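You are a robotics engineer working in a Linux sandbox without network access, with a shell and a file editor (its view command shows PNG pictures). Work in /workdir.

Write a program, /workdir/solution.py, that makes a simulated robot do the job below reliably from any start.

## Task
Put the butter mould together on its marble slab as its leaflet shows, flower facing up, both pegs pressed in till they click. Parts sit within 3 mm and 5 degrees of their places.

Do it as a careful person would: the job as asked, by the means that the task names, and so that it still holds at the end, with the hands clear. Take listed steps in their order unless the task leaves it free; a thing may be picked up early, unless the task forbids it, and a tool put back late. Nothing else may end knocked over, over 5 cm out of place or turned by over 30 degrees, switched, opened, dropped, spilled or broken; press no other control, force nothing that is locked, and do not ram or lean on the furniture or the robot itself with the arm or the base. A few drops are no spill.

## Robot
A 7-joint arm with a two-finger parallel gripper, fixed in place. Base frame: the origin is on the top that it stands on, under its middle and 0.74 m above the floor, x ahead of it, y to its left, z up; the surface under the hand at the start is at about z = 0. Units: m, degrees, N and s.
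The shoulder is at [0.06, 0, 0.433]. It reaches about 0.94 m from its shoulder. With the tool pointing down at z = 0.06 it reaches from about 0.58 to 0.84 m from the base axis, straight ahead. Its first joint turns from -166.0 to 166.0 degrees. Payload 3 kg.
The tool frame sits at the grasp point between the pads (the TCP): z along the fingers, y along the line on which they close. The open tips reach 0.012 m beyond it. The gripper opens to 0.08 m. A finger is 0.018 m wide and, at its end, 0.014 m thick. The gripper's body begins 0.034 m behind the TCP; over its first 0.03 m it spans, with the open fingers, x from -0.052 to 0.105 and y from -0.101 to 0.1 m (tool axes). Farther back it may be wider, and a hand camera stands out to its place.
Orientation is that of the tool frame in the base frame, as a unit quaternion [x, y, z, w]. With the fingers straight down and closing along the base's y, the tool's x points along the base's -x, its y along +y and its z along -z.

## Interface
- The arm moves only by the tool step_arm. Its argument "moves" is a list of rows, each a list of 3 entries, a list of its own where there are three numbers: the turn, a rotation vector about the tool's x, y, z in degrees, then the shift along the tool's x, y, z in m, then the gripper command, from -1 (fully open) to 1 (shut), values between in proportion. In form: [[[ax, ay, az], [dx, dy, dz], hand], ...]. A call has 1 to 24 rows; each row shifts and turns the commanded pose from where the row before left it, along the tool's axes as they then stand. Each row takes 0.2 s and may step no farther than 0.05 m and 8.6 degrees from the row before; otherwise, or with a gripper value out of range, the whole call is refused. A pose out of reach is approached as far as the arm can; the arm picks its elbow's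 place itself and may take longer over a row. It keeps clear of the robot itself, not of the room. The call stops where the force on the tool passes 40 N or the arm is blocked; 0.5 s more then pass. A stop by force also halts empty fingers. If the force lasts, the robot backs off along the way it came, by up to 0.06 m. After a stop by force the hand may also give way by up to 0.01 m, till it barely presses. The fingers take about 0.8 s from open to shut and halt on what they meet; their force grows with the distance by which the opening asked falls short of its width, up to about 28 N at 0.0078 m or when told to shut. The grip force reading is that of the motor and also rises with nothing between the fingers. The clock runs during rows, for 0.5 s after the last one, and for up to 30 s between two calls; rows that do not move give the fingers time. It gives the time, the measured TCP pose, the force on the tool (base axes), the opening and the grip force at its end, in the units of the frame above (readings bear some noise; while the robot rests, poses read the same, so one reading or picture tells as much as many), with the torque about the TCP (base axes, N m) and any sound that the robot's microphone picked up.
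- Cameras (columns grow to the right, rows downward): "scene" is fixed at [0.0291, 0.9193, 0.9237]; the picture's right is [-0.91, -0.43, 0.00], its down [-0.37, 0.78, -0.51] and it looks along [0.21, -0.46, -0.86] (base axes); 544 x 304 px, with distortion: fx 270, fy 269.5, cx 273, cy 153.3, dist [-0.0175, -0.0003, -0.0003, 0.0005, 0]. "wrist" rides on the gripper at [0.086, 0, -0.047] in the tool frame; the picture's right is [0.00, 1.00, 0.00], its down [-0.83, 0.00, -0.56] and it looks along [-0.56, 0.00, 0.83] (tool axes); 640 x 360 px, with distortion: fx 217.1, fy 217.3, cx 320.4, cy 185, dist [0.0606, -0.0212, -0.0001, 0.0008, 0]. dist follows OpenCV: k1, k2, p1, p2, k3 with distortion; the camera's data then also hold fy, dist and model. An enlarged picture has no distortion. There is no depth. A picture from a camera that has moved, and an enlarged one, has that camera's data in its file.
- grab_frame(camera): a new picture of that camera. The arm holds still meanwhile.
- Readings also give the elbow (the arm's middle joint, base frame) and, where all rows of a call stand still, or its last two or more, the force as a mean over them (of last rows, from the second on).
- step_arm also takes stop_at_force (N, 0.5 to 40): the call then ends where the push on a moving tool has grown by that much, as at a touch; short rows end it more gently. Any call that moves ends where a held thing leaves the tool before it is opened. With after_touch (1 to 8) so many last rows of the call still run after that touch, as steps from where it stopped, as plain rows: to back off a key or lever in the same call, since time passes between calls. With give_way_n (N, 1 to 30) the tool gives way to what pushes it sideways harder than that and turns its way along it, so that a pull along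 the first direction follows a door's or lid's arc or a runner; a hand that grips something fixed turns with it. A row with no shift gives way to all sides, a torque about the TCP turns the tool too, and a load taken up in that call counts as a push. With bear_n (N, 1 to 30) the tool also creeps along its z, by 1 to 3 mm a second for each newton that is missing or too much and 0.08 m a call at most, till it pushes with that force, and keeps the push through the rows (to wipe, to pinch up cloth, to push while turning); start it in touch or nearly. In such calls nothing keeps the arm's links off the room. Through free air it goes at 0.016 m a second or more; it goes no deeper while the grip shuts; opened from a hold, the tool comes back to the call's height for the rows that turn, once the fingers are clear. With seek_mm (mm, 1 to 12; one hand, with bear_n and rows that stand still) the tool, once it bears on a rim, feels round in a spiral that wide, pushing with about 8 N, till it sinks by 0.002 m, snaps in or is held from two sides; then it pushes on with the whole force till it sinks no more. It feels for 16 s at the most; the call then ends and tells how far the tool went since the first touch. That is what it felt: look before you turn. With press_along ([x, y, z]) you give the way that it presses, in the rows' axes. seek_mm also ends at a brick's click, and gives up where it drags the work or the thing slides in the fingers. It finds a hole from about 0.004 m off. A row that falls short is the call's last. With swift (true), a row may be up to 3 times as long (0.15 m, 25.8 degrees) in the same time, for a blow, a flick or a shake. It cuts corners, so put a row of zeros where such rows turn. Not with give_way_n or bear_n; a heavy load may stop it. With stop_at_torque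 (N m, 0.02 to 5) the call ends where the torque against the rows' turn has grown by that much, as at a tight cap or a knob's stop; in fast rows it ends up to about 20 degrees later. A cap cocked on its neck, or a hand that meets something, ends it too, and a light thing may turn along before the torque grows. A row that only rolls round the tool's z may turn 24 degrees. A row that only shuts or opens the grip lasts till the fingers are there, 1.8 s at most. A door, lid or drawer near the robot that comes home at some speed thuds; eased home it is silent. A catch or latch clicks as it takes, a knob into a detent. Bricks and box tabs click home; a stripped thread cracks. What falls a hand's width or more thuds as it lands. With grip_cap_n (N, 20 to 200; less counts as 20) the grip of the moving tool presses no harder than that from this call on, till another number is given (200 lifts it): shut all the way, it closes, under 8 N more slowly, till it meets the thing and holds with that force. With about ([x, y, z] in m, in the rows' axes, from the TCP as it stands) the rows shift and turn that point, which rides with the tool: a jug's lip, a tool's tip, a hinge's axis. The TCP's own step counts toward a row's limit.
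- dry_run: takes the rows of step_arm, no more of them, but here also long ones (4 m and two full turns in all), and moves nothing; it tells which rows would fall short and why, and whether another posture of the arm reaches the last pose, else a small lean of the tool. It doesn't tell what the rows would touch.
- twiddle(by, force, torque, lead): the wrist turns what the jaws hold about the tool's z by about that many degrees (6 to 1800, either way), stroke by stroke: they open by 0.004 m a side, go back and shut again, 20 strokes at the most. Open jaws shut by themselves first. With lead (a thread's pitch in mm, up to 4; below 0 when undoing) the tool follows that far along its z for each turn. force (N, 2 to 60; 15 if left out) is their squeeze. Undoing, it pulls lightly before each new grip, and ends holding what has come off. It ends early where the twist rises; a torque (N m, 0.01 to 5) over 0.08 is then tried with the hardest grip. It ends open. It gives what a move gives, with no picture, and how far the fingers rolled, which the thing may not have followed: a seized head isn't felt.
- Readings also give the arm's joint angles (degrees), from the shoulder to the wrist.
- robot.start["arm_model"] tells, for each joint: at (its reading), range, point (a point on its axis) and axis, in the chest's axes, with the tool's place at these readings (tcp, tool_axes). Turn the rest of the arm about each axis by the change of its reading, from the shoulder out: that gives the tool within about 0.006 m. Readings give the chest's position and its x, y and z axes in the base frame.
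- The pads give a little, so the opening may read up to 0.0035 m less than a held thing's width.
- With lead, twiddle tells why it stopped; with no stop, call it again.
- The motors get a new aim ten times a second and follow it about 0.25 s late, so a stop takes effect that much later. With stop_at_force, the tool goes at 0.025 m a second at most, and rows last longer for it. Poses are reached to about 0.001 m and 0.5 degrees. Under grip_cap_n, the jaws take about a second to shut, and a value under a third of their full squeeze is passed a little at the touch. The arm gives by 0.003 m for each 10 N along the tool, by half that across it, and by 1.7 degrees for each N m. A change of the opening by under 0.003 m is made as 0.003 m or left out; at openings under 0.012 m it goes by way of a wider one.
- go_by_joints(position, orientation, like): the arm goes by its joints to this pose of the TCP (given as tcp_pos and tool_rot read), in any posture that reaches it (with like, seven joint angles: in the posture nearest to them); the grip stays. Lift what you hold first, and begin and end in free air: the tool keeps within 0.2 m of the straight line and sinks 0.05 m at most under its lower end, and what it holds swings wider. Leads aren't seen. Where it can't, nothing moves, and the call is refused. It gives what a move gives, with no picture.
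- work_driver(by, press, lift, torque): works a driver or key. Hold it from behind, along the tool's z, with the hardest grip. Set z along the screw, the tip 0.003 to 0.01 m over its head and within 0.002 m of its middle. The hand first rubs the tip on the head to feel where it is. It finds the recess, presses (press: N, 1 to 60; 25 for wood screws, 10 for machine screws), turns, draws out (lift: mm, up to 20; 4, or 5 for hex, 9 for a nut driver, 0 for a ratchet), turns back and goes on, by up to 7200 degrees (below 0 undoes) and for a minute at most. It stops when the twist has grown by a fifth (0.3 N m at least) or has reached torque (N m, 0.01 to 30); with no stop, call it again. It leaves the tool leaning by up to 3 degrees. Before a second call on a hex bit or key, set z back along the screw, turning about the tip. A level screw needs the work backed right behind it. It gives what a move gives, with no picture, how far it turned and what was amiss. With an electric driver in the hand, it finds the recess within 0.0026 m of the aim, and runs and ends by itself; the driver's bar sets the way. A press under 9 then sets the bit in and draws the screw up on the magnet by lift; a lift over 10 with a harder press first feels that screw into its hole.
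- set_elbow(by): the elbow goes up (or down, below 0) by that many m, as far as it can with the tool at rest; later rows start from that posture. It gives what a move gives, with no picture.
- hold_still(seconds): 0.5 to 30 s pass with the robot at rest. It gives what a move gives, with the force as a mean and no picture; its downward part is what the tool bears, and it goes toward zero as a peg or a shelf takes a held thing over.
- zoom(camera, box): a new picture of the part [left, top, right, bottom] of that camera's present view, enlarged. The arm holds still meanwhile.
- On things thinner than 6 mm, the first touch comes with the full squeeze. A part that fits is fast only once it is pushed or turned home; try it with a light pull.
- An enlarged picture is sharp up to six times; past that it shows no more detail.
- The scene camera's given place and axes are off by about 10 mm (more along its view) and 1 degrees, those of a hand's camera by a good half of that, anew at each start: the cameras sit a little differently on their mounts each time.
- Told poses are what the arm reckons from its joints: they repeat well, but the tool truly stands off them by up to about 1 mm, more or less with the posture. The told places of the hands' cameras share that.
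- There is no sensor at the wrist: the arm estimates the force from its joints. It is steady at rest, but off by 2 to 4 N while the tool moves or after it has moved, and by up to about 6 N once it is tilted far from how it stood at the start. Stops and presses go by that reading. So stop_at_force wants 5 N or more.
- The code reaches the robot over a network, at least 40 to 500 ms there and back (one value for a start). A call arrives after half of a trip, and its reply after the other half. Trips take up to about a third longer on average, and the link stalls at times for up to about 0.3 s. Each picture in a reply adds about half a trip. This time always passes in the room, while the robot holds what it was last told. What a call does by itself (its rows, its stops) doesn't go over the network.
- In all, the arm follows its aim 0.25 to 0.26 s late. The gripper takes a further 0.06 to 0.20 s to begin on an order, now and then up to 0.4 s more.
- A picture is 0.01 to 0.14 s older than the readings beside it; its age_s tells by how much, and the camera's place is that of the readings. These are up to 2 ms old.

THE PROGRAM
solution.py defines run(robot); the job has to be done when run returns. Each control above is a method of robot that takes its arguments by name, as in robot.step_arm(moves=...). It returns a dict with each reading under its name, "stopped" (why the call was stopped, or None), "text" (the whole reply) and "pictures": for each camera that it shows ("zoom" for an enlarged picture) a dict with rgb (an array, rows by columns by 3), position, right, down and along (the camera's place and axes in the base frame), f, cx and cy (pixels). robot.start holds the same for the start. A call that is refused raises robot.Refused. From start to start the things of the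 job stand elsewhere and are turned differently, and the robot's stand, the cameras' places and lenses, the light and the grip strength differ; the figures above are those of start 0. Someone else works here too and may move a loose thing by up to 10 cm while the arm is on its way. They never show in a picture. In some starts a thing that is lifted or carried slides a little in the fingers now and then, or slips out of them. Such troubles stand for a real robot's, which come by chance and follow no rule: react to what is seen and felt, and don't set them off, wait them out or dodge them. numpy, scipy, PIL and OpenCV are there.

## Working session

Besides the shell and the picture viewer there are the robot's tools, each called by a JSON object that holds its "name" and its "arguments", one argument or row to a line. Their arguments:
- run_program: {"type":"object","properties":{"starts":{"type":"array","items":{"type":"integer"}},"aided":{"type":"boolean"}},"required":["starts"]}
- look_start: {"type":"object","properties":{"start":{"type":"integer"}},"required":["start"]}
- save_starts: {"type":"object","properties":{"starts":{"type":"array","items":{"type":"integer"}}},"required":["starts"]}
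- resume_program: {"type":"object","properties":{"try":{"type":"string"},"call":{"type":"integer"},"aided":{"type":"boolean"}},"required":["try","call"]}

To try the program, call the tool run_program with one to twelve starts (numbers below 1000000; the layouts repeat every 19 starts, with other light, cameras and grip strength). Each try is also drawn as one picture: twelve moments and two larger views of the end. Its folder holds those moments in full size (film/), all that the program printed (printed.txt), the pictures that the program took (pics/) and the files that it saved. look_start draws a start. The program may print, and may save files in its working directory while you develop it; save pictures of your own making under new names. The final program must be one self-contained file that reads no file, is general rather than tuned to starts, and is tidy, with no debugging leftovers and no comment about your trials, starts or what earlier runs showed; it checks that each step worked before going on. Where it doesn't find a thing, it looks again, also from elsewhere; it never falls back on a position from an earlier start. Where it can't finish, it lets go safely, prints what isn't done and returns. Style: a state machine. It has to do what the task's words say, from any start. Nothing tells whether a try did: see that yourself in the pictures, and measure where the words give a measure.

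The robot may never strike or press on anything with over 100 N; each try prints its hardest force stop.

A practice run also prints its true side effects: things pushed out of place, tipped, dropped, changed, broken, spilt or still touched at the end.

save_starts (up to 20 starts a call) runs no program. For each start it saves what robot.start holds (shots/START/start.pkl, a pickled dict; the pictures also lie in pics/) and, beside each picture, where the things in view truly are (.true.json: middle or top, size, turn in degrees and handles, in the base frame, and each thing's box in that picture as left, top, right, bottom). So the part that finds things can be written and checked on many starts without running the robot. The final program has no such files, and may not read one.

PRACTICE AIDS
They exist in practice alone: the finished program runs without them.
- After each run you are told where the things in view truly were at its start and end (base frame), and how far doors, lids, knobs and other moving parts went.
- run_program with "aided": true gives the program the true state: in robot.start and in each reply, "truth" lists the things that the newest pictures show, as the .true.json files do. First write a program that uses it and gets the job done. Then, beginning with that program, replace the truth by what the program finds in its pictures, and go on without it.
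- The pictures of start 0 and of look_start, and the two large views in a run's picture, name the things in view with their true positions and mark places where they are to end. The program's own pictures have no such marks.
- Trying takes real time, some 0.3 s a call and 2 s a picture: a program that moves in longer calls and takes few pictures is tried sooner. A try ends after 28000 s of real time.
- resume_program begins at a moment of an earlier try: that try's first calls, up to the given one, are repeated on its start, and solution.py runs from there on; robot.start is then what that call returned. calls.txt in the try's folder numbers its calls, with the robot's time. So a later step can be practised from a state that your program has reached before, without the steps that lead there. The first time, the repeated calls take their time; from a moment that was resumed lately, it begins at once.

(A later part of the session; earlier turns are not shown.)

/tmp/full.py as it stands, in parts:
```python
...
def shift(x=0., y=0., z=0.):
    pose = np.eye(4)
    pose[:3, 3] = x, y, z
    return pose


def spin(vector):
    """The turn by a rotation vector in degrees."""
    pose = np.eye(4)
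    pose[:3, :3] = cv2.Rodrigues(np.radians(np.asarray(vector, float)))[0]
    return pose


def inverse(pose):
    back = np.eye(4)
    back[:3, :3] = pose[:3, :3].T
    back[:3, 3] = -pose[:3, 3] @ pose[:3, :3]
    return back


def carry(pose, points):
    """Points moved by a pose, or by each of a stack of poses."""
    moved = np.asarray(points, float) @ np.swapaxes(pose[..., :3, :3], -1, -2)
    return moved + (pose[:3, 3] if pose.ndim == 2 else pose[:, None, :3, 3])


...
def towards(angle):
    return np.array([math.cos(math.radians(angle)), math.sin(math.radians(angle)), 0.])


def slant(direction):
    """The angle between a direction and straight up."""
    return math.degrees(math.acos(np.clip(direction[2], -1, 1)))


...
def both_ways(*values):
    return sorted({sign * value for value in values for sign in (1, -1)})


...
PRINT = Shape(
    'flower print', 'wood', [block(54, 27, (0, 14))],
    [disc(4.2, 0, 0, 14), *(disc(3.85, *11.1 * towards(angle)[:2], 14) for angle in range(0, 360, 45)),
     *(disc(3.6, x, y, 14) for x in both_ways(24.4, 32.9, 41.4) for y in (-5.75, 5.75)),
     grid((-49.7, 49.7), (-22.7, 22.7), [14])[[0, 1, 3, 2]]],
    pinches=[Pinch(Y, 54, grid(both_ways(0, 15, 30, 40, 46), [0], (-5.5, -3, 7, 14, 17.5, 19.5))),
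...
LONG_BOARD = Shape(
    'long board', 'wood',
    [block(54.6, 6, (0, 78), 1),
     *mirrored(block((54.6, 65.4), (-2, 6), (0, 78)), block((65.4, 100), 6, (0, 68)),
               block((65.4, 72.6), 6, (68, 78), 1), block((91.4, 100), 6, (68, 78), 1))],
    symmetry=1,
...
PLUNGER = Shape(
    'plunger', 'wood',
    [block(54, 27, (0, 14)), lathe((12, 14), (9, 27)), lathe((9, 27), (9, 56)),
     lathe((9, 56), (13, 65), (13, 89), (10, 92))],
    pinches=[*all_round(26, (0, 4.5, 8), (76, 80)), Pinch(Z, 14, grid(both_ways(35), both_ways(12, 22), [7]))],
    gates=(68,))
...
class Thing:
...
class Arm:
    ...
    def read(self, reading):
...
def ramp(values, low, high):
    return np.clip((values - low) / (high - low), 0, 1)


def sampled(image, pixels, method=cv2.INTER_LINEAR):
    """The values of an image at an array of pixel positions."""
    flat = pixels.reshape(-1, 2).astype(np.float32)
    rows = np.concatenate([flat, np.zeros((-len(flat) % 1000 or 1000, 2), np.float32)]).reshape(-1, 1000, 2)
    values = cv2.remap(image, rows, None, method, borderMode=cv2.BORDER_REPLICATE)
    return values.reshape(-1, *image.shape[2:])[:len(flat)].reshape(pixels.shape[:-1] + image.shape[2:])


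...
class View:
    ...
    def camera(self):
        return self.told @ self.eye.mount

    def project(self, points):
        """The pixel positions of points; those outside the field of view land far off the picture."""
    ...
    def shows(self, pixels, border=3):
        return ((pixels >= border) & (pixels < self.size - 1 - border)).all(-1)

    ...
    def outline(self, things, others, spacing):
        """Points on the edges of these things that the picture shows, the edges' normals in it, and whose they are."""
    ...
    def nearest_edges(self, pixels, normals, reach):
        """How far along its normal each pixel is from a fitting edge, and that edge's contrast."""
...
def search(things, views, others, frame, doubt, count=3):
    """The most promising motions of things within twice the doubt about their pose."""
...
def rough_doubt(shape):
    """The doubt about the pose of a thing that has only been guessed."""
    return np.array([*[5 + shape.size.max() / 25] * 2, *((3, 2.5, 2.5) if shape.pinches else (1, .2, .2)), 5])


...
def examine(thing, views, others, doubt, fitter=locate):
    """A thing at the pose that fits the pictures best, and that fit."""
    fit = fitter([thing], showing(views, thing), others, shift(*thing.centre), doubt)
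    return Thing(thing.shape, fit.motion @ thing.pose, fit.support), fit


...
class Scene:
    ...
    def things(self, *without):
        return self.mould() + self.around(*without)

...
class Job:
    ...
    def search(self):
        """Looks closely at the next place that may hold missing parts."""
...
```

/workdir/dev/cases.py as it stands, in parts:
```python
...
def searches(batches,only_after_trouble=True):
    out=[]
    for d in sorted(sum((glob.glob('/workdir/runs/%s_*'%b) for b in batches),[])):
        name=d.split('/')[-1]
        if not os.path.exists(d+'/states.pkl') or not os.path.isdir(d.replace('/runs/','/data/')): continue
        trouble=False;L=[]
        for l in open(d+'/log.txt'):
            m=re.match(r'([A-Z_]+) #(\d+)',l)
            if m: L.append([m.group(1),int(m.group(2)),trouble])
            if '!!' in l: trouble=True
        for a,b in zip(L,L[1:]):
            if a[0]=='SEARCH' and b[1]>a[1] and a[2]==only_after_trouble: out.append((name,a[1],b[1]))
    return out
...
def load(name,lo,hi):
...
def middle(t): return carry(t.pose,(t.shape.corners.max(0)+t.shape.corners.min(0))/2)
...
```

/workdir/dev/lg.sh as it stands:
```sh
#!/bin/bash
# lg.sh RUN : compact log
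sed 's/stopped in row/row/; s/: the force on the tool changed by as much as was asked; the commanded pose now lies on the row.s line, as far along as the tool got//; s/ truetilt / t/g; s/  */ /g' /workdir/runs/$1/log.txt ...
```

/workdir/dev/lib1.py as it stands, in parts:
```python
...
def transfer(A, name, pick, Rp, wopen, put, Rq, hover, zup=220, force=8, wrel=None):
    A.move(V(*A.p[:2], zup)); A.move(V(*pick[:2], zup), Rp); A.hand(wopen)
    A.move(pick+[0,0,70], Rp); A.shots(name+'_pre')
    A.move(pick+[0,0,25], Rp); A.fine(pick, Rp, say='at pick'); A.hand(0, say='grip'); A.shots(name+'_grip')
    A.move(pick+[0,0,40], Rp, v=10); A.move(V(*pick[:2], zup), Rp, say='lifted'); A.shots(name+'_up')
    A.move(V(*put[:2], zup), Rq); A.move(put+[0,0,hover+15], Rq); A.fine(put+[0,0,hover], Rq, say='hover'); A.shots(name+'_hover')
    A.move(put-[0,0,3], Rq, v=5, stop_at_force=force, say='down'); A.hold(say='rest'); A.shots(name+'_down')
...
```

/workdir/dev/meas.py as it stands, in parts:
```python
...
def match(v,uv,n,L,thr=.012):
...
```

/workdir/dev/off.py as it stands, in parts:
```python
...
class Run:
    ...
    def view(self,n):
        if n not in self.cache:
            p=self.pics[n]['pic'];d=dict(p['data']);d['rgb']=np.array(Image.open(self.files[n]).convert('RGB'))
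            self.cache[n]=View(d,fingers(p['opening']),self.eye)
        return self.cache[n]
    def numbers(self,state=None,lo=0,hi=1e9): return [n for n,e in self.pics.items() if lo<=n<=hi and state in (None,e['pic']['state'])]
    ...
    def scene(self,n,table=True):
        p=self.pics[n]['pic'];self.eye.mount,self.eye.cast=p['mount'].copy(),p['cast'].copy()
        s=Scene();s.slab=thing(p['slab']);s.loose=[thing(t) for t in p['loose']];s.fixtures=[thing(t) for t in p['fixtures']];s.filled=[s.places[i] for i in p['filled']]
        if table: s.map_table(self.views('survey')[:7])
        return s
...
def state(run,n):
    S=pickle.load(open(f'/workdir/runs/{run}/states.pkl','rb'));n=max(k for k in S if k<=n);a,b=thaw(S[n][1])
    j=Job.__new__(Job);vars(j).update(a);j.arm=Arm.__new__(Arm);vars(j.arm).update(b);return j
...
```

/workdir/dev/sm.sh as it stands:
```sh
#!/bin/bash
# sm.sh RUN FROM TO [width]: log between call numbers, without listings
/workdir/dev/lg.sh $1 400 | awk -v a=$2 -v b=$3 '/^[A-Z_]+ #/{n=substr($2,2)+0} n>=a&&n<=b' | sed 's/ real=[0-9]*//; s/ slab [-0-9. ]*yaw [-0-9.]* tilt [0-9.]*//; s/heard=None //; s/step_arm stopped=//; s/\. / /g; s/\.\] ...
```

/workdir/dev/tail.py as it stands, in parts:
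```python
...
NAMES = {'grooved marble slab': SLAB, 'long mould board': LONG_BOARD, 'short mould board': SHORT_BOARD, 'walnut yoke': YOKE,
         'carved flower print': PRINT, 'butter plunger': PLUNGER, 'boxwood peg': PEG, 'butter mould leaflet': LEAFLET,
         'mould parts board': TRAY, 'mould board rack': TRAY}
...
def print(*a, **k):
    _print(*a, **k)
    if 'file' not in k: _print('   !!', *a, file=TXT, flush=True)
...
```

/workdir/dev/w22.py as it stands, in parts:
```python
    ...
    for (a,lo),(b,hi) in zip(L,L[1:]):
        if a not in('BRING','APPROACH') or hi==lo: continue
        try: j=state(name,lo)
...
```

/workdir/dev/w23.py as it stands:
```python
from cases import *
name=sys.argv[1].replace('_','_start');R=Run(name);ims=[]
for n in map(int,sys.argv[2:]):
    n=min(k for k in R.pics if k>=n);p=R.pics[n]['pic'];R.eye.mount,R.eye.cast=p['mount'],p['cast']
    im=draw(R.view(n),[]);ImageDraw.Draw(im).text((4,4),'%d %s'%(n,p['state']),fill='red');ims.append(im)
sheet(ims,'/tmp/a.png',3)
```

View /tmp/a.png

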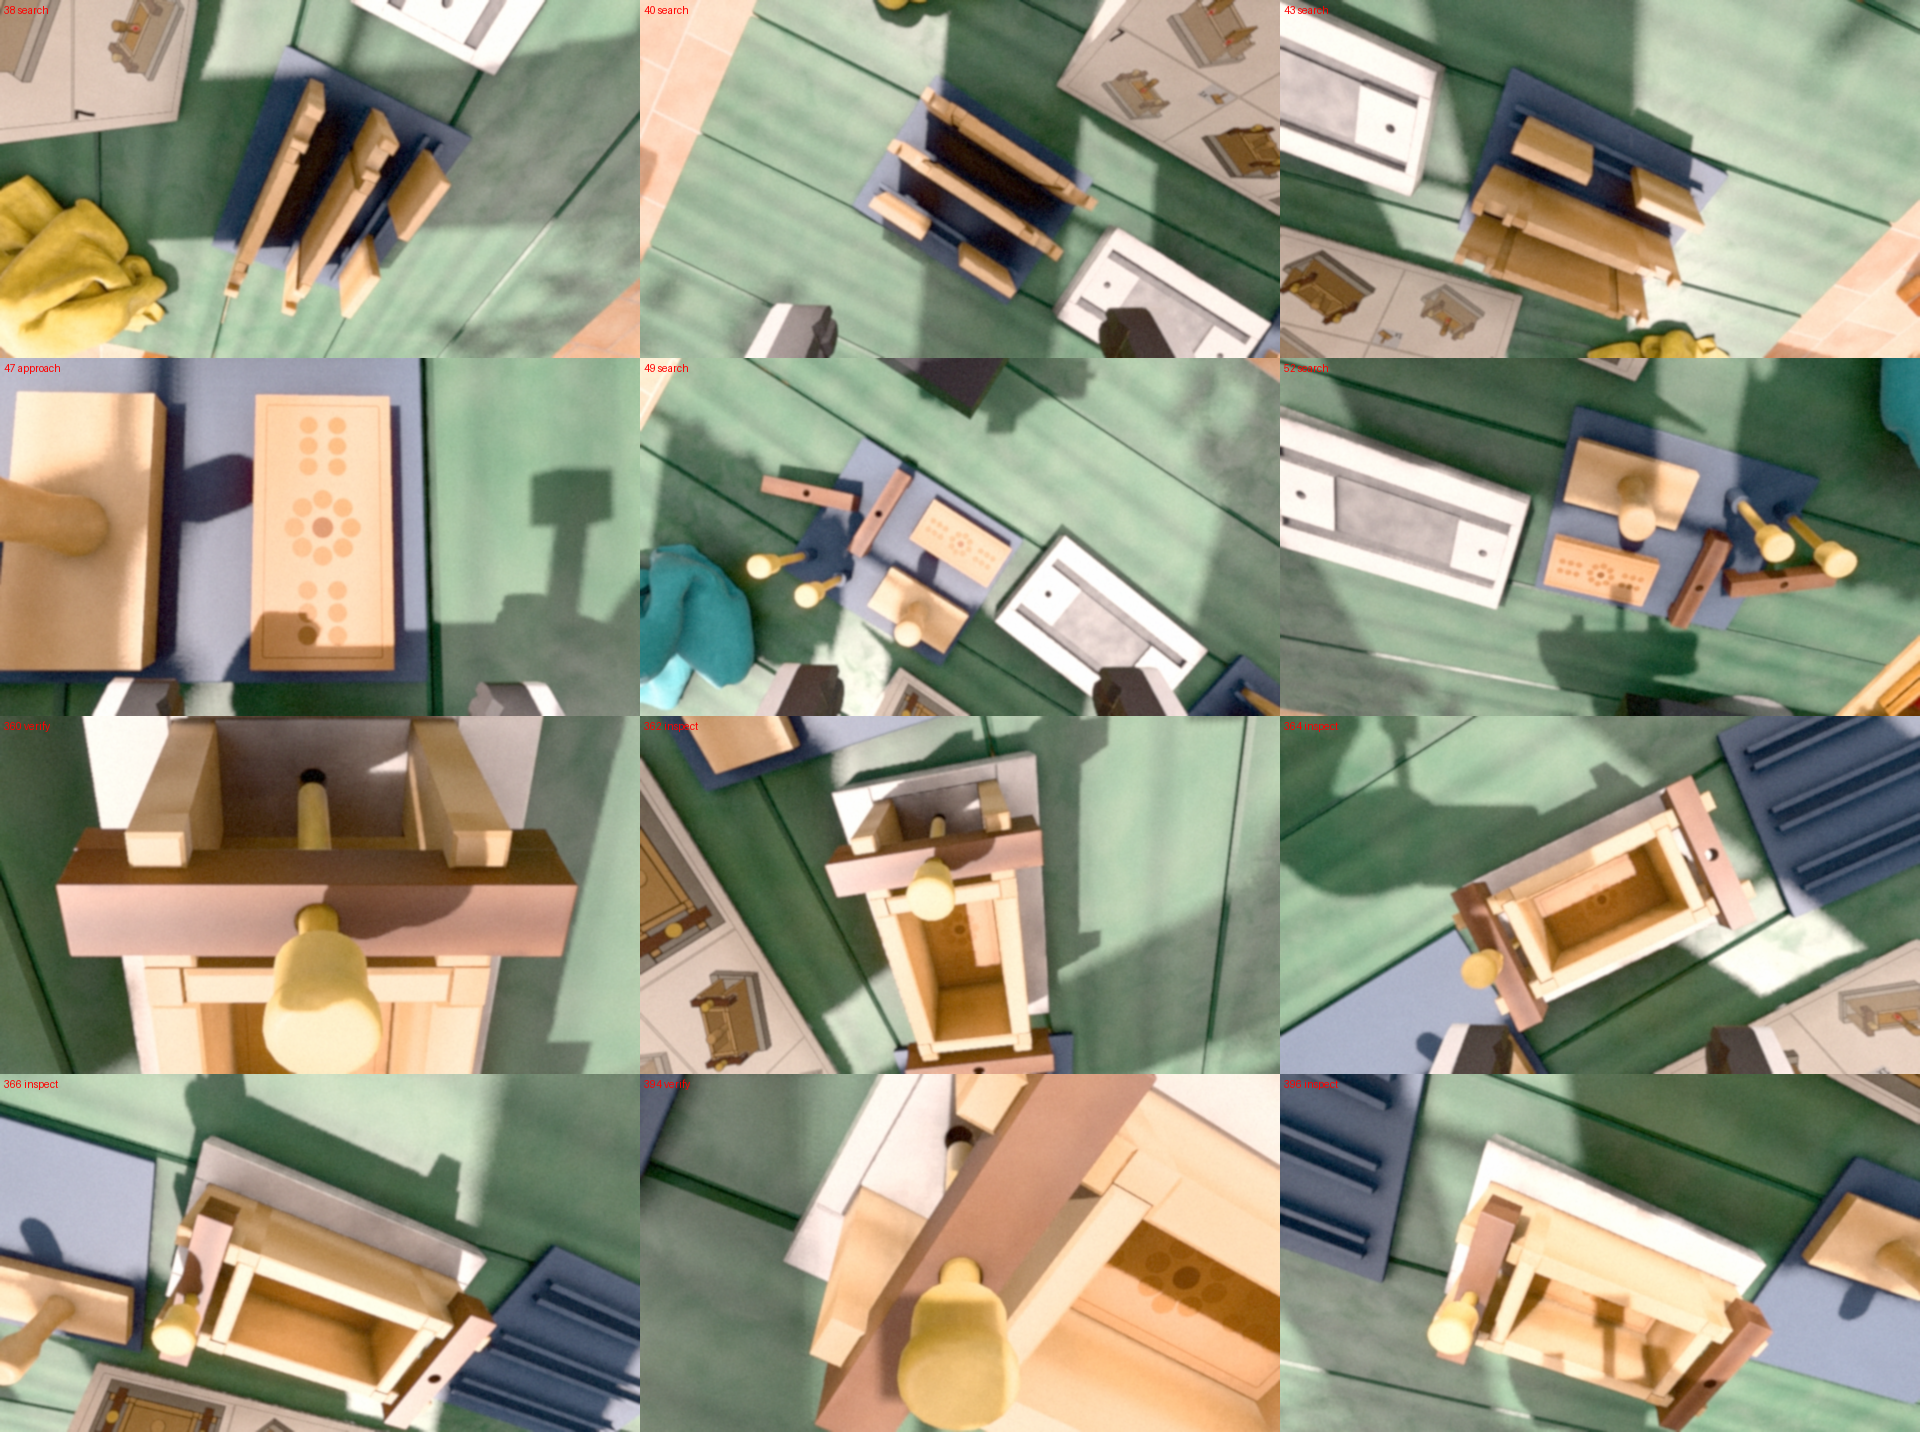

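```bash
cd /workdir/dev; export OMP_NUM_THREADS=1; grep -h "check peg" ../runs/036_*/log.txt | cut -c1-80; cat > w24.py <<'E'
from cases import *
out=[]
DOTS=np.array([(0,0),*(11.1*towards(a)[:2] for a in range(0,360,45)),*((x,y) for x in both_ways(24.4,32.9,41.4) for y in (-5.75,5.75))])
def con(pose,V):
    res=[]
    for v in V:
        if carry(inverse(pose),v.camera[:3,3])[2]<60: continue
        P=np.array([np.column_stack([DOTS[:,0],DOTS[:,1]*k+y,np.full(21,14)]) for k,y in ((1,0),(0,18),(0,-18))])
        px=v.project(carry(pose,P));L=np.log(sampled(v.image,px).sum(-1)+18)
        ok=(v.shows(px)&(sampled(v.unblocked,px)>.5)).all(0)
        res.append(((L[1]+L[2])/2-L[0])[ok])
    return np.concatenate(res) if res else np.zeros(0)
for d in sorted(sum((glob.glob('/workdir/runs/%s_*'%b) for b in sys.argv[2:]),[]))[int(sys.argv[1])::2]:
    name=d.split('/')[-1]
    if not os.path.exists(d+'/states.pkl') or not os.path.isdir(d.replace('/runs/','/data/')): continue
    L=[(m.group(1),int(m.group(2))) for l in open(d+'/log.txt') if (m:=re.match(r'([A-Z_]+) #(\d+)',l))]
    R=Run(name)
    for (a,lo),(b,hi) in zip(L,L[1:]):
        if a not in('SEARCH','APPROACH') or hi==lo: continue
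        try: j0,j=state(name,lo),state(name,hi)
        except Exception as e: continue
        R.eye.mount,R.eye.cast=j.eye.mount,j.eye.cast
        ns=[n for n in R.numbers(a.lower(),lo+1,hi) if R.pics[n]['call']=='zoom']
        if not ns: continue
        if a=='APPROACH': parts=[j0.transfer.part] if j0.transfer and j0.transfer.part.shape is PRINT else [];sc=j0.scene
        else:
            sc=j.scene;parts=[p for p in sc.loose if p.shape is PRINT and not any(np.allclose(p.pose,q.pose) for q in j0.scene.loose)]
        for p in parts:
            T=[]
            for n in ns:
                t=R.pics[n]['reply'].get('truth') or [];T+=t if isinstance(t,list) else t['things']
            T=[t for t in T if NAMES.get(t['name']) is PRINT and np.linalg.norm(np.array(t['centre'])*1e3-middle(p))<5]
            if not T: continue
            V=[R.view(n) for n in ns];F=shift(z=14)@spin(180*X)
            tt=T[0].get('tilt') or 0
            pose=p.pose if abs(slant(p.pose[:3,2])-tt)<abs(slant((p.pose@F)[:3,2])-tt) else p.pose@F
            a1,a2=con(pose,V),con(pose@F,V)
            # plain wood nearby: the plunger's foot
            pl=[con(q.pose,V) for q in sc.loose if q.shape is PLUNGER and np.linalg.norm(q.centre-p.centre)<150]
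            f=lambda x:np.median(x) if len(x) else np.nan
            out.append((name,a,lo,tt,pose is p.pose,f(a1),len(a1),f(a2),f(pl[0]) if pl else np.nan));R.cache={}
pickle.dump(out,open('/tmp/prints%s.pkl'%sys.argv[1],'wb'))
E
python w24.py 0 024 025 026 028 033 034 035 036 & sleep 3; python w24.py 1 024 025 026 028 033 034 035 036; wait; python - <<'E'
import pickle,numpy as np
R=sum((pickle.load(open('/tmp/prints%d.pkl'%k,'rb')) for k in (0,1)),[])
print(len(R))
for r in sorted(R,key=lambda r:np.nan_to_num(r[5]))[:14]: print(*[round(float(x),3) if isinstance(x,(float,np.floating)) else x for x in r])
print('wrong',[r[:3] for r in R if not r[4]]); print('tilted',[(r[0],r[2],r[3],round(float(r[5]),3),round(float(r[7]),3)) for r in R if r[3]>20])
p=np.array([r[8] for r in R if r[1]=='SEARCH']);print(np.nanquantile(p,[0,.05,.5,.95,1]))
print(np.nanquantile([r[5] for r in R],[0,.05,.5,.95,1]))
E
```

```text
   check peg [ 0.2 -0.2  0. ] 0.9 0.44 2 -7 ASTRAY
   check peg [-0.8  0.4 14.4] 0.3 0.59 20 -15 ASTRAY
   check peg [0.5 0.  0. ] 0.5 0.28 -14 -19 ASTRAY
   check peg [ 1.5 -0.   2.9] 0.4 0.45 2 -5 ASTRAY
   check peg [ 0.   0.5 12.9] 0.4 0.67 30 -11 
   check peg [-1.7  1.8 12.2] 1.9 0.72 38 -22 
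   check peg [ 0.7 -0.1  0. ] 0.2 0.64 24 22 
   check peg [ 1.3 -2.4 14.1] 1.6 0.7 33 -18 
   check peg [-0.3 -0.2 11.5] 0.2 0.93 43 -23 
   check peg [ 1.2  0.3 12.2] 0.3 0.76 28 -11 
   check peg [-0.9 -0.  13.8] 0.9 0.79 45 -29 
   check peg [-2.   0.2 12.2] 1.1 0.94 68 26 
   check peg [-0.2  0.2 11.7] 0.5 0.77 44 -30 
   check peg [-0.7 -0.  11.1] 0.1 0.94 44 -22 
   check peg [-1.1  0.4 13.6] 0.3 0.73 35 -14 
   check peg [-2.  -3.4 14.1] 2.3 0.69 32 -12 
   check peg [-1.4  1.3 14.1] 1.1 0.76 40 -5 
   check peg [ 0.2  0.  12.4] 0.8 0.63 25 -8 
   check peg [ 1.2  1.3 14.2] 1.5 0.74 42 2 
   check peg [-1.4 -0.4 12. ] 0.9 0.94 57 35 
   check peg [1.2 0.3 0. ] 1.4 0.33 -9 -19 ASTRAY
   check peg [-0.   0.7 15.3] 1.4 0.74 25 -3 
   check peg [ 0.2  0.8 13.7] 0.3 0.79 42 -16 
   check peg [-1.1 -0.3 11.3] 1.0 0.82 52 -26 
   check peg [-0.3 -0.7 10.3] 0.1 0.72 20 -10 
269
026_start20 SEARCH 68 0 True -0.092 63 nan nan
026_start20 APPROACH 77 0 True -0.067 21 nan nan
026_start20 APPROACH 58 0 True nan 0 nan nan
035_start96 APPROACH 111 0 True 0.009 21 nan nan
035_start96 SEARCH 103 0 True 0.033 63 nan nan
024_start13 SEARCH 103 19 True 0.069 63 nan 0.079
024_start13 APPROACH 115 19 True 0.07 21 nan 0.048
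033_start83 APPROACH 110 0 True 0.073 21 nan nan
024_start13 SEARCH 88 19 True 0.085 63 nan 0.056
026_start39 SEARCH 70 0 True 0.09 63 nan nan
028_start39 SEARCH 89 0 True 0.092 63 nan nan
034_start77 SEARCH 111 0 True 0.1 63 nan nan
035_start83 APPROACH 43 0 True 0.101 21 nan nan
025_start37 APPROACH 63 0 True 0.102 21 nan nan
wrong [('036_start114', 'SEARCH', 29), ('036_start114', 'APPROACH', 43), ('036_start114', 'SEARCH', 47), ('036_start114', 'APPROACH', 54), ('036_start114', 'SEARCH', 58), ('036_start114', 'SEARCH', 64), ('036_start114', 'APPROACH', 86)]
tilted []
[-0.11988735 -0.01342913  0.08866763  0.25724368  0.42147875]
[-0.09203005  0.108851    0.1654098   0.37741315  0.76845455]
```

```bash
cd /workdir/dev; export OMP_NUM_THREADS=1; cat > w25.py <<'E'
from cases import *
name='036_start114';R=Run(name);F=shift(z=14)@spin(180*X)
for a,lo,hi in (('search',29,35),('approach',43,47),('search',47,54),('approach',54,58),('search',58,64),('search',89,96)):
    j=state(name,43);R.eye.mount,R.eye.cast=j.eye.mount,j.eye.cast
    V=[R.view(n) for n in R.numbers(a,lo+1,hi)];p=[t for t in j.scene.loose if t.shape is PRINT][0]
    print(a,lo,[(round(f.support,2),round(f.evidence)) for f in (examine(Thing(PRINT,q),V,j.scene.things(p),rough_doubt(PRINT),refine)[1] for q in (p.pose@F,p.pose))])
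# a flower imagined on plain wood: the lying or standing boards' plain faces
for name in ('036_start114','036_start117','036_start118','036_start122','036_start131'):
    R=Run(name);L=[(m.group(1),int(m.group(2))) for l in open(R.dir+'/log.txt') if (m:=re.match(r'([A-Z_]+) #(\d+)',l))]
    k=[n for a,n in L if a=='CHOOSE'][0];j=state(name,k);R.eye.mount,R.eye.cast=j.eye.mount,j.eye.cast
    out=[]
    for n in R.numbers('search',0,k):
        v=R.view(n)
        for b in j.scene.loose:
            if b.shape is LONG_BOARD:
                pose=b.pose@shift(0,-8,45)@spin(-90*X);P,N,_=v.outline([Thing(PRINT,pose)],j.scene.things(b),5)
                Lc=carry(inverse(pose),P);kk=(Lc[:,2]>13.9)&(abs(Lc[:,0])<51)&(abs(Lc[:,1])<24)
                if kk.sum()>40:
                    m,c=v.nearest_edges(v.project(P[kk]),N[kk],1.5);out.append((int(kk.sum()),round(float((ramp(c,.012,.03)*ramp(abs(m),1.2,.6)).mean()),2)))
    print(name,out)
E
python w25.py
```

```text
search 29 [(np.float64(0.62), 95), (np.float64(0.92), 112)]
approach 43 [(np.float64(0.82), 181), (np.float64(0.97), 91)]
search 47 [(np.float64(0.6), 87), (np.float64(0.88), 103)]
approach 54 [(np.float64(0.81), 182), (np.float64(0.97), 93)]
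search 58 [(np.float64(0.62), 100), (np.float64(0.93), 129)]
search 89 [(np.float64(0.61), 93), (np.float64(0.88), 107)]
036_start114 [(99, 0.05), (109, 0.24)]
036_start117 [(86, 0.18), (99, 0.37)]
036_start118 [(86, 0.25), (90, 0.23)]
036_start122 [(107, 0.34), (98, 0.31)]
036_start131 [(98, 0.13), (105, 0.34)]
```

```bash
cd /workdir; sed -n 50,200p runs/036_start120/log.txt | grep -v "^      \(yoke\|peg\|plunger\)" | cut -c1-200 | head -40; cd dev; sleep 4; python w23.py 036_120 78 80 82
```

```text
APPROACH #70 t=189 real=787
      long board 309.3 736.6 7.5 yaw 89.5 tilt 0.2 [err [-0.8 -1.4 -0.5] -0 truetilt 0]
GRIP #74 t=195 real=807
   width 11.9 q [ 69.  71.   3.  58.  -4.  51. -17.]
BRING #77 t=201 real=825
   !! FORCED DROP long board 324.7 756.0 89.8 yaw 89.4 tilt 4.4
   !! bring: forced
CHOOSE #82 t=205 real=853
SEARCH #82 t=205 real=853
      long board 369.3 736.7 8.3 yaw -90.4 tilt 7.3 [err [ 0.3 -0.3 -0. ] -0 truetilt 8]
      long board 327.3 756.2 10.1 yaw 89.6 tilt 30.5 [err [-0.9 -0.  -0.3] -0 truetilt 31]
      short board 248.3 682.5 8.0 yaw 89.6 tilt 0.2 [err [-0.6 -0.5 -0. ] -0 truetilt 0]
      short board 249.2 792.4 8.1 yaw 89.5 tilt 0.1 [err [-0.7 -0.6  0.1] -1 truetilt 0]
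   (search took 67 s cpu)
CHOOSE #88 t=213 real=974
MAKE_ROOM #88 t=213 real=977
   !! make_room: there is no way to take the long board
CHOOSE #88 t=213 real=997
SEARCH #88 t=213 real=997
      long board 368.5 736.8 8.3 yaw -90.4 tilt 8.0 [err [-0.  -0.3 -0.1] -0 truetilt 8]
      long board 327.5 756.2 10.1 yaw 89.6 tilt 30.5 [err [-0.8 -0.  -0.3] -0 truetilt 31]
      short board 249.4 792.7 8.0 yaw 89.4 tilt 0.2 [err [-0.6 -0.5 -0. ] -1 truetilt 0]
      short board 248.6 682.6 7.6 yaw 89.6 tilt 0.1 [err [-0.4 -0.5 -0.4] -0 truetilt 0]
   (search took 21 s cpu)
CHOOSE #94 t=252 real=1119
MAKE_ROOM #94 t=252 real=1120
   !! make_room: there is no way to take the long board
CHOOSE #94 t=252 real=1136
SEARCH #94 t=252 real=1136
      long board 368.0 736.7 8.7 yaw -90.4 tilt 8.3 [err [-0.3 -0.4  0.3] -0 truetilt 8]
      long board 327.4 756.1 10.2 yaw 89.6 tilt 30.5 [err [-0.9 -0.1 -0.1] -0 truetilt 31]
      short board 248.8 682.4 8.1 yaw 89.5 tilt 0.2 [err [-0.3 -0.6  0.1] -1 truetilt 0]
      short board 249.5 792.3 8.4 yaw 89.4 tilt 0.1 [err [-0.5 -0.8  0.4] -1 truetilt 0]
   (search took 21 s cpu)
CHOOSE #101 t=292 real=1242
MAKE_ROOM #101 t=292 real=1244
   !! make_room: there is no way to take the long board
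CHOOSE #101 t=292 real=1263
SEARCH #101 t=292 real=1263
      long board 367.9 736.7 8.6 yaw -90.4 tilt 8.4 [err [-0.4 -0.4  0.2] -0 truetilt 8]
```

View /tmp/a.png

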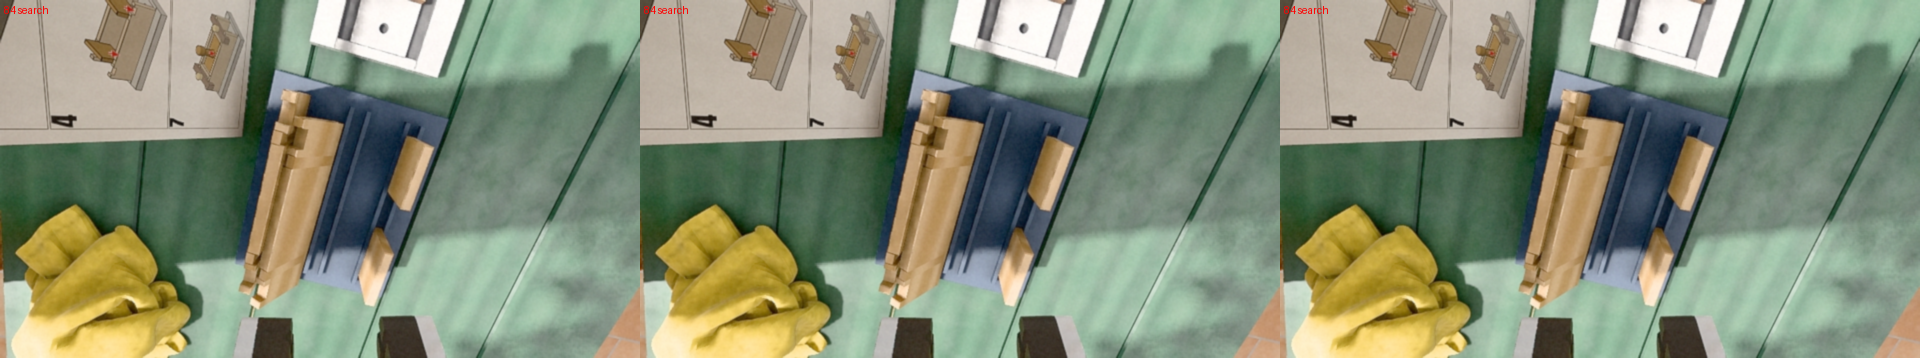

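```bash
cd /workdir/dev; export OMP_NUM_THREADS=1; cat > w26.py <<'E'
from cases import *
for d in sorted(sum((glob.glob('/workdir/runs/%s_*'%b) for b in sys.argv[1:]),[])):
    name=d.split('/')[-1]
    if not os.path.exists(d+'/log.pkl'): continue
    log=pickle.load(open(d+'/log.pkl','rb'));L=open(d+'/log.txt').read().split('\n')
    for i,l in enumerate(L):
        if 'slipped out' not in l: continue
        g=[int(m.group(1)) for x in L[:i] if (m:=re.match(r'BRING #(\d+)',x))][-1]
        n=[int(m.group(1)) for x in L[i:] if (m:=re.match(r'[A-Z_]+ #(\d+)',x))][0]
        E={e['n']:e for e in log};a,b=E[g]['reply'],E[n]['reply']
        part=[x for x in L[:i] if 'plan ' in x][-1].split(' cost')[0][8:]
        after=[x for x in L[i:i+16] if x.startswith('      '+part)]
        print(name,n,part,E[n]['call'],'dt %.1f'%(b['t']-a['t']),'moved',((np.array(b['tcp_pos'])-a['tcp_pos'])*1e3).round(),[re.search(r'truetilt (\w+)',x).group(1) for x in after if 'truetilt' in x][:2])
E
python w26.py 024 025 026 028 034 035 036; tail -25 ../runs/036_start128/log.txt | cut -c1-150 | grep -v "^   #"; grep -h "stopped in row\|stopped=" ../runs/036_start1{23,30}/log.txt | grep -v "as much as\|left the tool" | cut -c1-300
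```

```text
024_start0 147 short board go_by_joints dt 2.9 moved [ 19. -23.  73.] ['90', '0']
024_start13 55 flower print go_by_joints dt 3.0 moved [ 63. -31. 123.] ['19']
024_start4 52 flower print step_arm dt 1.6 moved [ 0.  1. 80.] ['0']
024_start4 96 long board step_arm dt 1.2 moved [ 0. -0. 41.] ['0', '0']
024_start4 181 short board step_arm dt 1.3 moved [-0. -0. 30.] ['0', '0']
024_start8 75 long board step_arm dt 1.3 moved [-1. -1. 40.] ['0', '0']
025_start15 60 flower print step_arm dt 10.8 moved [180. 104.  28.] ['0']
025_start15 124 long board step_arm dt 1.3 moved [-1.  0. 45.] ['0', '0']
025_start18 243 yoke step_arm dt 1.4 moved [-0.  0. 30.] ['0', '0']
025_start26 51 flower print step_arm dt 1.4 moved [ 0. -1. 60.] ['0']
026_start39 120 long board step_arm dt 1.4 moved [ 0. -1. 45.] ['0', '0']
026_start39 154 long board step_arm dt 1.3 moved [ 0. -1. 45.] ['0', '0']
026_start45 271 plunger go_by_joints dt 2.5 moved [ 24.  60. 104.] ['12', '12']
026_start51 112 long board step_arm dt 1.5 moved [-0. -0. 45.] ['0', '0']
026_start56 164 short board step_arm dt 1.7 moved [-0. -1. 30.] ['0', '0']
026_start56 223 yoke step_arm dt 1.8 moved [-0.  0. 60.] ['0', '0']
028_start39 89 flower print go_by_joints dt 3.1 moved [11. 30. 87.] ['0']
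028_start39 206 short board go_by_joints dt 2.8 moved [ 25. -16.  73.] ['0', '0']
028_start59 252 yoke step_arm dt 1.5 moved [-0. -0. 45.] ['90', '90']
028_start65 97 long board step_arm dt 1.4 moved [-0.  1. 45.] ['0']
028_start65 145 short board go_by_joints dt 4.2 moved [ 34. -72.  98.] ['0', '0']
028_start73 200 yoke step_arm dt 1.6 moved [ 1.  0. 60.] ['90', '90']
028_start73 262 yoke go_by_joints dt 3.1 moved [  53. -118.   92.] ['164', '164']
028_start74 94 long board step_arm dt 1.7 moved [ 0.  0. 45.] ['0', '0']
028_start74 182 short board go_by_joints dt 3.0 moved [ 92. -47.  74.] ['90', '90']
028_start74 228 short board go_by_joints dt 7.4 moved [118.  43. 112.] ['90']
028_start74 250 short board go_by_joints dt 4.2 moved [-22. -26.  92.] ['90', '90']
034_start77 111 flower print step_arm dt 1.2 moved [ 1.  0. 60.] ['0']
034_start78 53 flower print step_arm dt 1.7 moved [ 0. -0. 60.] ['0']
034_start78 94 long board step_arm dt 1.8 moved [ 0.  0. 44.] ['0', '0']
034_start85 206 short board step_arm dt 1.5 moved [ 1.  0. 30.] ['0', '0']
035_start110 52 flower print go_by_joints dt 3.0 moved [ 56. -37. 116.] ['19']
035_start110 245 yoke step_arm dt 1.3 moved [-0.  0. 45.] ['90', '90']
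035_start110 365 peg go_by_joints dt 2.9 moved [104. -13. 101.] ['86', '86']
035_start78 251 short board go_by_joints dt 2.3 moved [-0. -0. 30.] ['90', '90']
035_start78 283 short board go_by_joints dt 3.4 moved [ 85.  21. 108.] ['180', '180']
035_start78 298 short board go_by_joints dt 4.7 moved [105. -29. 130.] ['90']
035_start78 359 yoke go_by_joints dt 3.7 moved [-33.  87. 115.] ['0', '0']
035_start89 123 long board step_arm dt 1.4 moved [ 0.  0. 45.] ['0', '0']
PRESS #389 t=852 real=3206
CHOOSE #393 t=863 real=3250
   plan plunger cost 0.9 hold [ 0.  0. 80.] tilt 0 w 26 drop 0.0 seat q [ 24.  25.   1. 161.   2.  -6. -76.] [  54.   20.   -0.  157.    1.    2. -122
APPROACH #393 t=863 real=3251
      plunger 363.7 141.9 7.4 yaw 99.2 tilt 0.1 [err [-0.3 -1.1 -0.6] 0 truetilt 0]
GRIP #396 t=867 real=3262
   width 24.7 q [ 25.  25.   1. 162.   2.  -6. -76.]
BRING #399 t=873 real=3273
ALIGN #404 t=879 real=3293
   (align took 6 s cpu)
INSERT #417 t=893 real=3368
   ends [-0.5  0.1  0. ] q [  54.   20.    0.  157.   -1.    3. -120.]
RELEASE #418 t=902 real=3397
VERIFY #420 t=905 real=3409
   check plunger [0.1 0.8 0.1] 0.3 0.74 51 52 
CHOOSE #421 t=905 real=3412
INSPECT #421 t=905 real=3412
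   check plunger [0.1 0.7 0. ] 0.3 0.74 81 79 
WIND_UP #428 t=918 real=3448
cost {'go_by_joints': [115, 885, 348], 'grab_frame': [36, 121, 0], 'zoom': [94, 290, 0], 'step_arm': [146, 1496, 570], 'dry_run': [35, 61, 0]}
   #274 step_arm stopped=stopped in row 24: the force on the tool passed its limit at 43 N (the readings are from after the stop); the commanded pose is now the measured one heard=snap f=[0.6, 0.4, 3.0] tcp=[368.3 -72.6 133.2] w=0.3 q=[-12.  12.  -0. 168.   2.  -0.  75.]
   #424 go_by_joints stopped=None heard=thud f=[-1.1, 0.7, -0.5] tcp=[ 189.  -364.4  314.4] w=34.4 q=[-62.  -1.  -4. 136. -10.  74. -14.]
   #479 step_arm stopped=stopped in row 24: the force on the tool passed its limit at 42 N (the readings are from after the stop); the commanded pose is now the measured one heard=snap f=[-0.1, 2.1, 0.0] tcp=[ 285.8 -142.4  135.4] w=0.0 q=[-33.   9.   1. 165.  -2.  26.  -1.]Traceback (most recent call last):
  File "/workdir/dev/w26.py", line 13, in <module>
    print(name,n,part,E[n]['call'],'dt %.1f'%(b['t']-a['t']),'moved',((np.array(b['tcp_pos'])-a['tcp_pos'])*1e3).round(),[re.search(r'truetilt (\w+)',x).group(1) for x in after if 'truetilt' in x][:2])
                                                     ~^^^^^
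KeyError: 't'
```

```bash
cd /workdir; dev/sm.sh 036_start130 40 215 190 | grep -v "^   check\|^   (" | head -70; echo; dev/sm.sh 036_start132 40 70 260 | head -30; echo;  sed -n 1,40p runs/036_start125/log.txt | cut -c1-160 | grep -v "^      \(yoke\|long\|short\)" | tail -32
```

```text
 plan flower print cost 4.4 hold [-40 0 19.5] tilt 0 w 54 drop 0 seat q [-100 40 12 149 -137 11 2] [-37 39 18 162 30 -23 -96]
APPROACH #41 t=105
 flower print 170.0 -199.7 7.7 yaw 45.0 tilt 0.3 [err [ 2 0.3 -0.3] -0 t0]
 #48 row 14 f=[-0.8, 0.7, 0.0] tcp=[ 141.1 -228.9 34.1] w=75.9 q=[-100 39 12 150 -137 11 2]
 #49 row 2 f=[0.0, 0.3, 1.6] tcp=[ 141.1 -229 34 ] w=76.2 q=[-100 39 12 150 -137 11 2]
 !! grip: the fingers did not close squarely on the flower print
SEARCH #51 t=151
 flower print 168.9 -201.1 7.3 yaw 44.8 tilt 0.7 [err [ 0.8 -1.1 -0.7] -0 t0]
 long board 522.4 90.1 8.0 yaw 41.1 tilt 0.5 [err [ 1.7 -0.1 -0 ] 0 t0]
 long board 563.3 43.0 8.1 yaw -139.0 tilt 1.5 [err [ 1.8 -1.1 0.1] 0 t0]
 short board 442.9 96.4 7.7 yaw 41.5 tilt 2.4 [err [ 2.5 -1.2 -0.4] 0 t0]
 short board 525.6 169.4 7.5 yaw 40.9 tilt 1.6 [err [ 2.2 -0.7 -0.5] -0 t0]
 yoke 114.7 -283.7 7.9 yaw 135.0 tilt 0.1 [err [ 1.7 -0.7 -0.1] -0 t0]
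 yoke 75.8 -351.3 4.9 yaw 4.3 tilt 4.3 [err [ 0.7 -0.4 0.9] 0 t5]
 peg 177.1 -348.0 7.9 yaw -133.8 tilt 0.9 [err [ 0.7 -1.4 0.4] 0 t0]
 peg 142.4 -382.6 9.0 yaw -124.8 tilt 0.3 [err [ 1.6 -0.4 1.5] 0 t0]
 plunger 222.7 -262.8 7.5 yaw 31.9 tilt 0.2 [err [ 0.6 -0.8 -0.5] -0 t0]
MAKE_ROOM #59 t=162
 plan flower print cost 4.0 hold [ 0.1 -0.2 26 ] tilt 0 w 0 drop 0.0 rest 123.9 -201.1 7.3 yaw 44.8 tilt 0.7 q [ -92 39 12 151 -140 12 -32] [-43 39 -12 153 145 13 72]
APPROACH #59 t=162
 flower print 169.3 -199.5 8.0 yaw 45.0 tilt 0.1 [err [ 1.3 0.5 -0 ] -0 t0]
DRAG #64 t=200
 #66 row 10 f=[-1.0, 0.4, -0.6] tcp=[ 168.8 -199.2 34.5] w=0.0 q=[ -96 39 14 152 -135 14 -39]
SEARCH #68 t=208
 flower print 127.4 -202.1 6.9 yaw 43.5 tilt 0.3 [err [ 1.3 -0.2 -1.1] -1 t0]
 long board 522.4 90.1 8.0 yaw 41.1 tilt 0.5 [err [ 1.7 -0.1 -0 ] 0 t0]
 long board 563.3 43.0 8.1 yaw -139.0 tilt 1.5 [err [ 1.8 -1.1 0.1] 0 t0]
 short board 442.9 96.4 7.7 yaw 41.5 tilt 2.4 [err [ 2.5 -1.2 -0.4] 0 t0]
 short board 525.6 169.4 7.5 yaw 40.9 tilt 1.6 [err [ 2.2 -0.7 -0.5] -0 t0]
 yoke 114.3 -283.0 6.5 yaw 135.0 tilt 1.2 [err [ 1.1 -0.3 -1.5] 0 t0]
 yoke 74.5 -351.9 2.9 yaw 4.1 tilt 3.0 [err [-0.3 -0.7 -1.2] 0 t5]
 peg 142.4 -382.6 9.0 yaw -124.8 tilt 0.3 [err [ 1.6 -0.4 1.5] 0 t0]
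 peg 177.1 -347.5 6.2 yaw -161.4 tilt 0.3 [err [ 0.4 -1.4 -1.3] 0 t0]
 plunger 222.5 -262.4 6.7 yaw 31.9 tilt 0.3 [err [ 0.5 -0.7 -1.3] -0 t0]
 plan flower print cost 4.0 hold [-30 0 19.5] tilt 0 w 54 drop 0 seat q [-51 40 -10 150 143 12 -66] [-34 39 17 162 30 -22 86]
APPROACH #76 t=221
 flower print 127.2 -202.0 7.9 yaw 43.7 tilt 0.5 [err [ 1.1 0 -0.1] -0 t0]
 width 53.2 q [-50 40 -12 150 141 13 -64]
 #86 go_by_joints REFUSED it found no way there; nothing moved [-55 26 -7 157 132 5 -57] [-41 3 4 166 81 -12 12]
 #88 go_by_joints REFUSED it found no way there; nothing moved [-19 7 -21 155 126 -10 -37] [-33 30 18 165 32 -17 86]
ALIGN #90 t=270
 #92 sup 0.94 0.91 d1.42 off [-0.3 0.5 31 ] [-0 0.6 -0.1] hold [-30.5 -0.1 19.8] 0.4 [err [ 0.4 0.3 -0.2] 0 t1] [err [ 1 0.1 -0.2] 0 t0]
 #96 sup 0.90 0.86 d0.10 off [ 0.1 -49.7 31.4] [-0 0.5 -0.1] hold [-30.5 -0.1 19.8] 0.2 [err [1.6 0.1 0.1] -0 t1] [err [ 0.4 -0.8 -0.3] 0 t0]
 #100 sup 0.92 0.96 d0.36 off [ 2 -0 12.4] [-0.4 0.1 -0.1] hold [-30.5 -0 19.7] 0.2 [err [ 1.2 -0.2 0.2] -0 t0] [err [-1.2 -1.7 -0.1] 0 t0]
 #103 sup 0.92 0.97 d0.36 off [ 0.2 0.2 12 ] [ 0.1 -0.1 -0.1] hold [-30.5 -0 19.7] 0.2 [err [0.7 0.2 0.1] -0 t1] [err [-1.3 -2.1 0.1] 0 t0]
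INSERT #103 t=284
 #104 row 5 f=[-1.9, 0.4, -0.8] tcp=[ 322.1 -109.3 42.5] w=53.2 q=[-12 38 1 141 142 -1 -18]
 #105 row 2 f=[-1.8, -0.4, -0.6] tcp=[ 321.3 -109.8 42.4] w=53.2 q=[-12 38 1 142 141 -1 -18]
 ends [-0.2 -0.1 16.9] q [-16 35 4 143 140 -3 -18]
ALIGN #106 t=290
 #108 sup 0.93 0.96 d1.42 off [-1 0.4 16 ] [ 0 1.8 -0.1] hold [-30.8 -0 19.5] 2.1 [err [ 0.9 -0.4 -0.2] -0 t2] [err [-1.2 -2.1 -0.1] 0 t0]
 #112 sup 0.88 0.86 d0.09 off [ -3.3 -49.6 16.3] [ 0.3 1.8 -0.1] hold [-30.8 -0.1 19.5] 2.1 [err [1.3 0.2 0.4] -0 t2] [err [ 0.5 -0.5 -0.1] -0 t0]
 #116 sup 0.95 0.95 d0.26 off [-1.4 0.2 11.2] [-0.1 0.1 -0.1] hold [-30.8 -0 19.5] 2.2 [err [0.8 0.2 0.2] -0 t0] [err [1 0.1 0 ] 0 t0]
 #119 sup 0.95 0.97 d0.26 off [-0.2 0.6 12 ] [-0.2 0 -0.1] hold [-30.8 -0 19.5] 2.1 [err [ 1.2 0.5 -0.1] -0 t0] [err [ 0.8 0.3 -0 ] 0 t0]
INSERT #119 t=302
 #120 row 5 f=[-1.2, 0.6, 0.2] tcp=[ 324.1 -108 39.1] w=53.2 q=[-15 38 3 142 138 1 -16]
 ends [ 0 -0.5 0.2] q [-15 38 3 142 138 1 -16]
 check flower print [-0.3 -0.6 0 ] 0.3 0.94 242 218 
 plan long board cost 0.5 hold [ 0 0 66] tilt 1 w 12 drop 0.0 seat q [ 6 36 -1 132 -4 11 -32] [-20 26 -0 162 -1 -8 -64]
APPROACH #123 t=309
 long board 562.7 45.4 7.6 yaw -139.0 tilt 0.1 [err [ 1.8 0.4 -0.4] 0 t0]
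 width 12.0 q [ 5 36 0 131 -1 12 -35]
ALIGN #134 t=326
 #136 sup 0.91 0.85 d0.09 off [ 1.4 -0.9 45.8] [-0.2 -0.3 -0.5] hold [-0.1 -0.2 65.1] 0.3 [err [ 2.5 0.5 -0.4] -0 t0] [err [ 1.8 0.7 -0.2] 0 t0]
 #139 sup 0.92 0.83 d0.13 off [ 0.3 0.3 24.8] [-0.1 0.2 -0 ] hold [-0.1 -0.3 65.2] 0.2 [err [ 2 0.5 -0.2] 0 t0] [err [ 2.1 0.8 -0 ] 0 t0]
 #142 sup 0.91 0.84 d0.12 off [ 0.2 0.5 11.5] [ 0.2 -0.1 -0 ] hold [-0.1 -0.3 65.2] 0.2 [err [ 2.3 0.7 -0.5] 0 t0] [err [ 2.2 0.9 -0 ] 0 t0]
INSERT #142 t=334
 ends [ 0.2 0.7 -0.3] q [-19 27 -2 162 -5 -9 -60]
 check long board [ 0.5 0.4 -0 ] 0.2 0.78 104 104 
 check flower print [-0.6 -0.2 0.2] 0.3 0.9 105 90 

 plan flower print cost 5.4 hold [-30 0 17.5] tilt 10 w 54 drop 2 seat q [-118 44 9 148 -136 3 -16] [ -39 38 24 163 42 -13 -184]
APPROACH #43 t=115
 flower print 105.3 -190.5 8.6 yaw 41.6 tilt 0.2 [err [ 0.3 -0.5 0.6] -0 t0]
 #51 None f=[-1.1, -1.2, -0.7] tcp=[ 80.8 -209.8 29.4] w=75.9 q=[-119 43 9 148 -137 3 -16]
 !! grip: the arm falls short of a pose
 plan flower print cost 5.6 hold [-30 0 17.5] tilt 10 w 54 drop 2 seat q [-67 38 -4 153 121 14 -54] [-38 37 21 164 33 -13 4]
APPROACH #51 t=153
 flower print 105.4 -191.3 8.4 yaw 41.5 tilt 0.4 [err [ 0.3 -1.3 0.4] -0 t0]
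 #61 dry_run would fall short: row 1 (row 1: the arm would meet the robot's body; short by 0.01 m and 0.0 degrees; no clear posture reaches the last pose from here; it does with the tool turned by [11.0, 10.0, 3.0] degrees about the base axes)
 !! grip: the flower print is out of reach
 plan flower print cost 7.8 hold [-30 0 19.5] tilt 10 w 54 drop 0 seat q [-54 38 -14 155 117 21 -46] [-38 37 21 164 33 -13 4]
APPROACH #61 t=167
 flower print 105.5 -191.3 8.2 yaw 41.6 tilt 0.3 [err [ 0.5 -1.3 0.2] -0 t0]
 #67 dry_run would fall short: row 1 (row 1: the arm would meet the robot's body; short by 0.007 m and 0.0 degrees; no clear posture reaches the last pose from here; it does with the tool turned by [11.0, 10.0, 3.0] degrees about the base axes)
 !! grip: the flower print is out of reach
 plan flower print cost 7.9 hold [-30 0 17.5] tilt 10 w 54 drop 2 seat q [-116 44 9 147 -141 1 -10] [ -39 38 24 163 42 -13 -184]
APPROACH #67 t=174
 flower print 105.4 -190.8 8.7 yaw 41.6 tilt 0.2 [err [ 0.4 -0.8 0.7] -0 t0]

SURVEY #0 t=0 real=0
      slab 296.5 370.1 4.4 yaw 94.4 tilt 0.1 [err [-5.6 -5.9  4.4] 0 truetilt 0]
   (survey took 6 s cpu)
CALIBRATE #16 t=25 real=83
      slab 301.1 375.0 0.0 yaw 94.3 tilt 0.1 [err [-0.9 -1.   0. ] 0 truetilt 0]
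      leaflet 539.1 363.0 0.6 yaw -86.0 tilt 0.1 [err [-0.9 -0.2 -0.4] -0 truetilt 0]
      tray 309.0 123.8 -0.9 yaw 89.9 tilt 0.1 [err [ -1.   -1.2 -13.9] -0 truetilt 0]
      tray 290.0 635.6 -1.3 yaw 80.1 tilt 0.0 [err [-0.  -1.4 -6.3] 0 truetilt 0]
   mount [-4.7  2.   1. ] [-0.39, 0.41, 0.24] cast [0.05999999865889549, 0.0, -0.029999999329447746] unknown 30 leads [290 150   4] [300 650   4] [540 790   4] 
   (calibrate took 21 s cpu)
SEARCH #29 t=76 real=274
      flower print 259.1 176.7 8.2 yaw 89.9 tilt 1.6 [err [-0.7 -0.4  0.2] -0 truetilt 0]
      peg 368.7 30.0 8.1 yaw -152.3 tilt 0.4 [err [-1.   0.2  0.6] 0 truetilt 0]
      peg 369.1 80.2 7.7 yaw 3.5 tilt 0.0 [err [-0.9  0.2  0.2] 0 truetilt 0]
      plunger 353.6 176.5 7.6 yaw 90.1 tilt 0.5 [err [-1.  -0.3 -0.5] 0 truetilt 0]
   (search took 24 s cpu)
SEARCH #35 t=88 real=399
      flower print 259.1 176.7 8.2 yaw 89.9 tilt 1.6 [err [-0.7 -0.4  0.2] -0 truetilt 0]
      peg 368.7 30.0 8.1 yaw -152.3 tilt 0.4 [err [-1.   0.2  0.6] 0 truetilt 0]
      peg 369.1 80.2 7.7 yaw 3.5 tilt 0.0 [err [-0.9  0.2  0.2] 0 truetilt 0]
      plunger 353.6 176.5 7.6 yaw 90.1 tilt 0.5 [err [-1.  -0.3 -0.5] 0 truetilt 0]
   (search took 30 s cpu)
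SEARCH #41 t=122 real=558
   !! search: there is no place to look from
CHOOSE #41 t=122 real=558
SEARCH #41 t=122 real=558
      flower print 259.1 176.7 8.2 yaw 89.9 tilt 1.6 [err [-0.7 -0.4  0.2] -0 truetilt 0]
      peg 368.7 30.0 8.1 yaw -152.3 tilt 0.4 [err [-1.   0.2  0.6] 0 truetilt 0]
```

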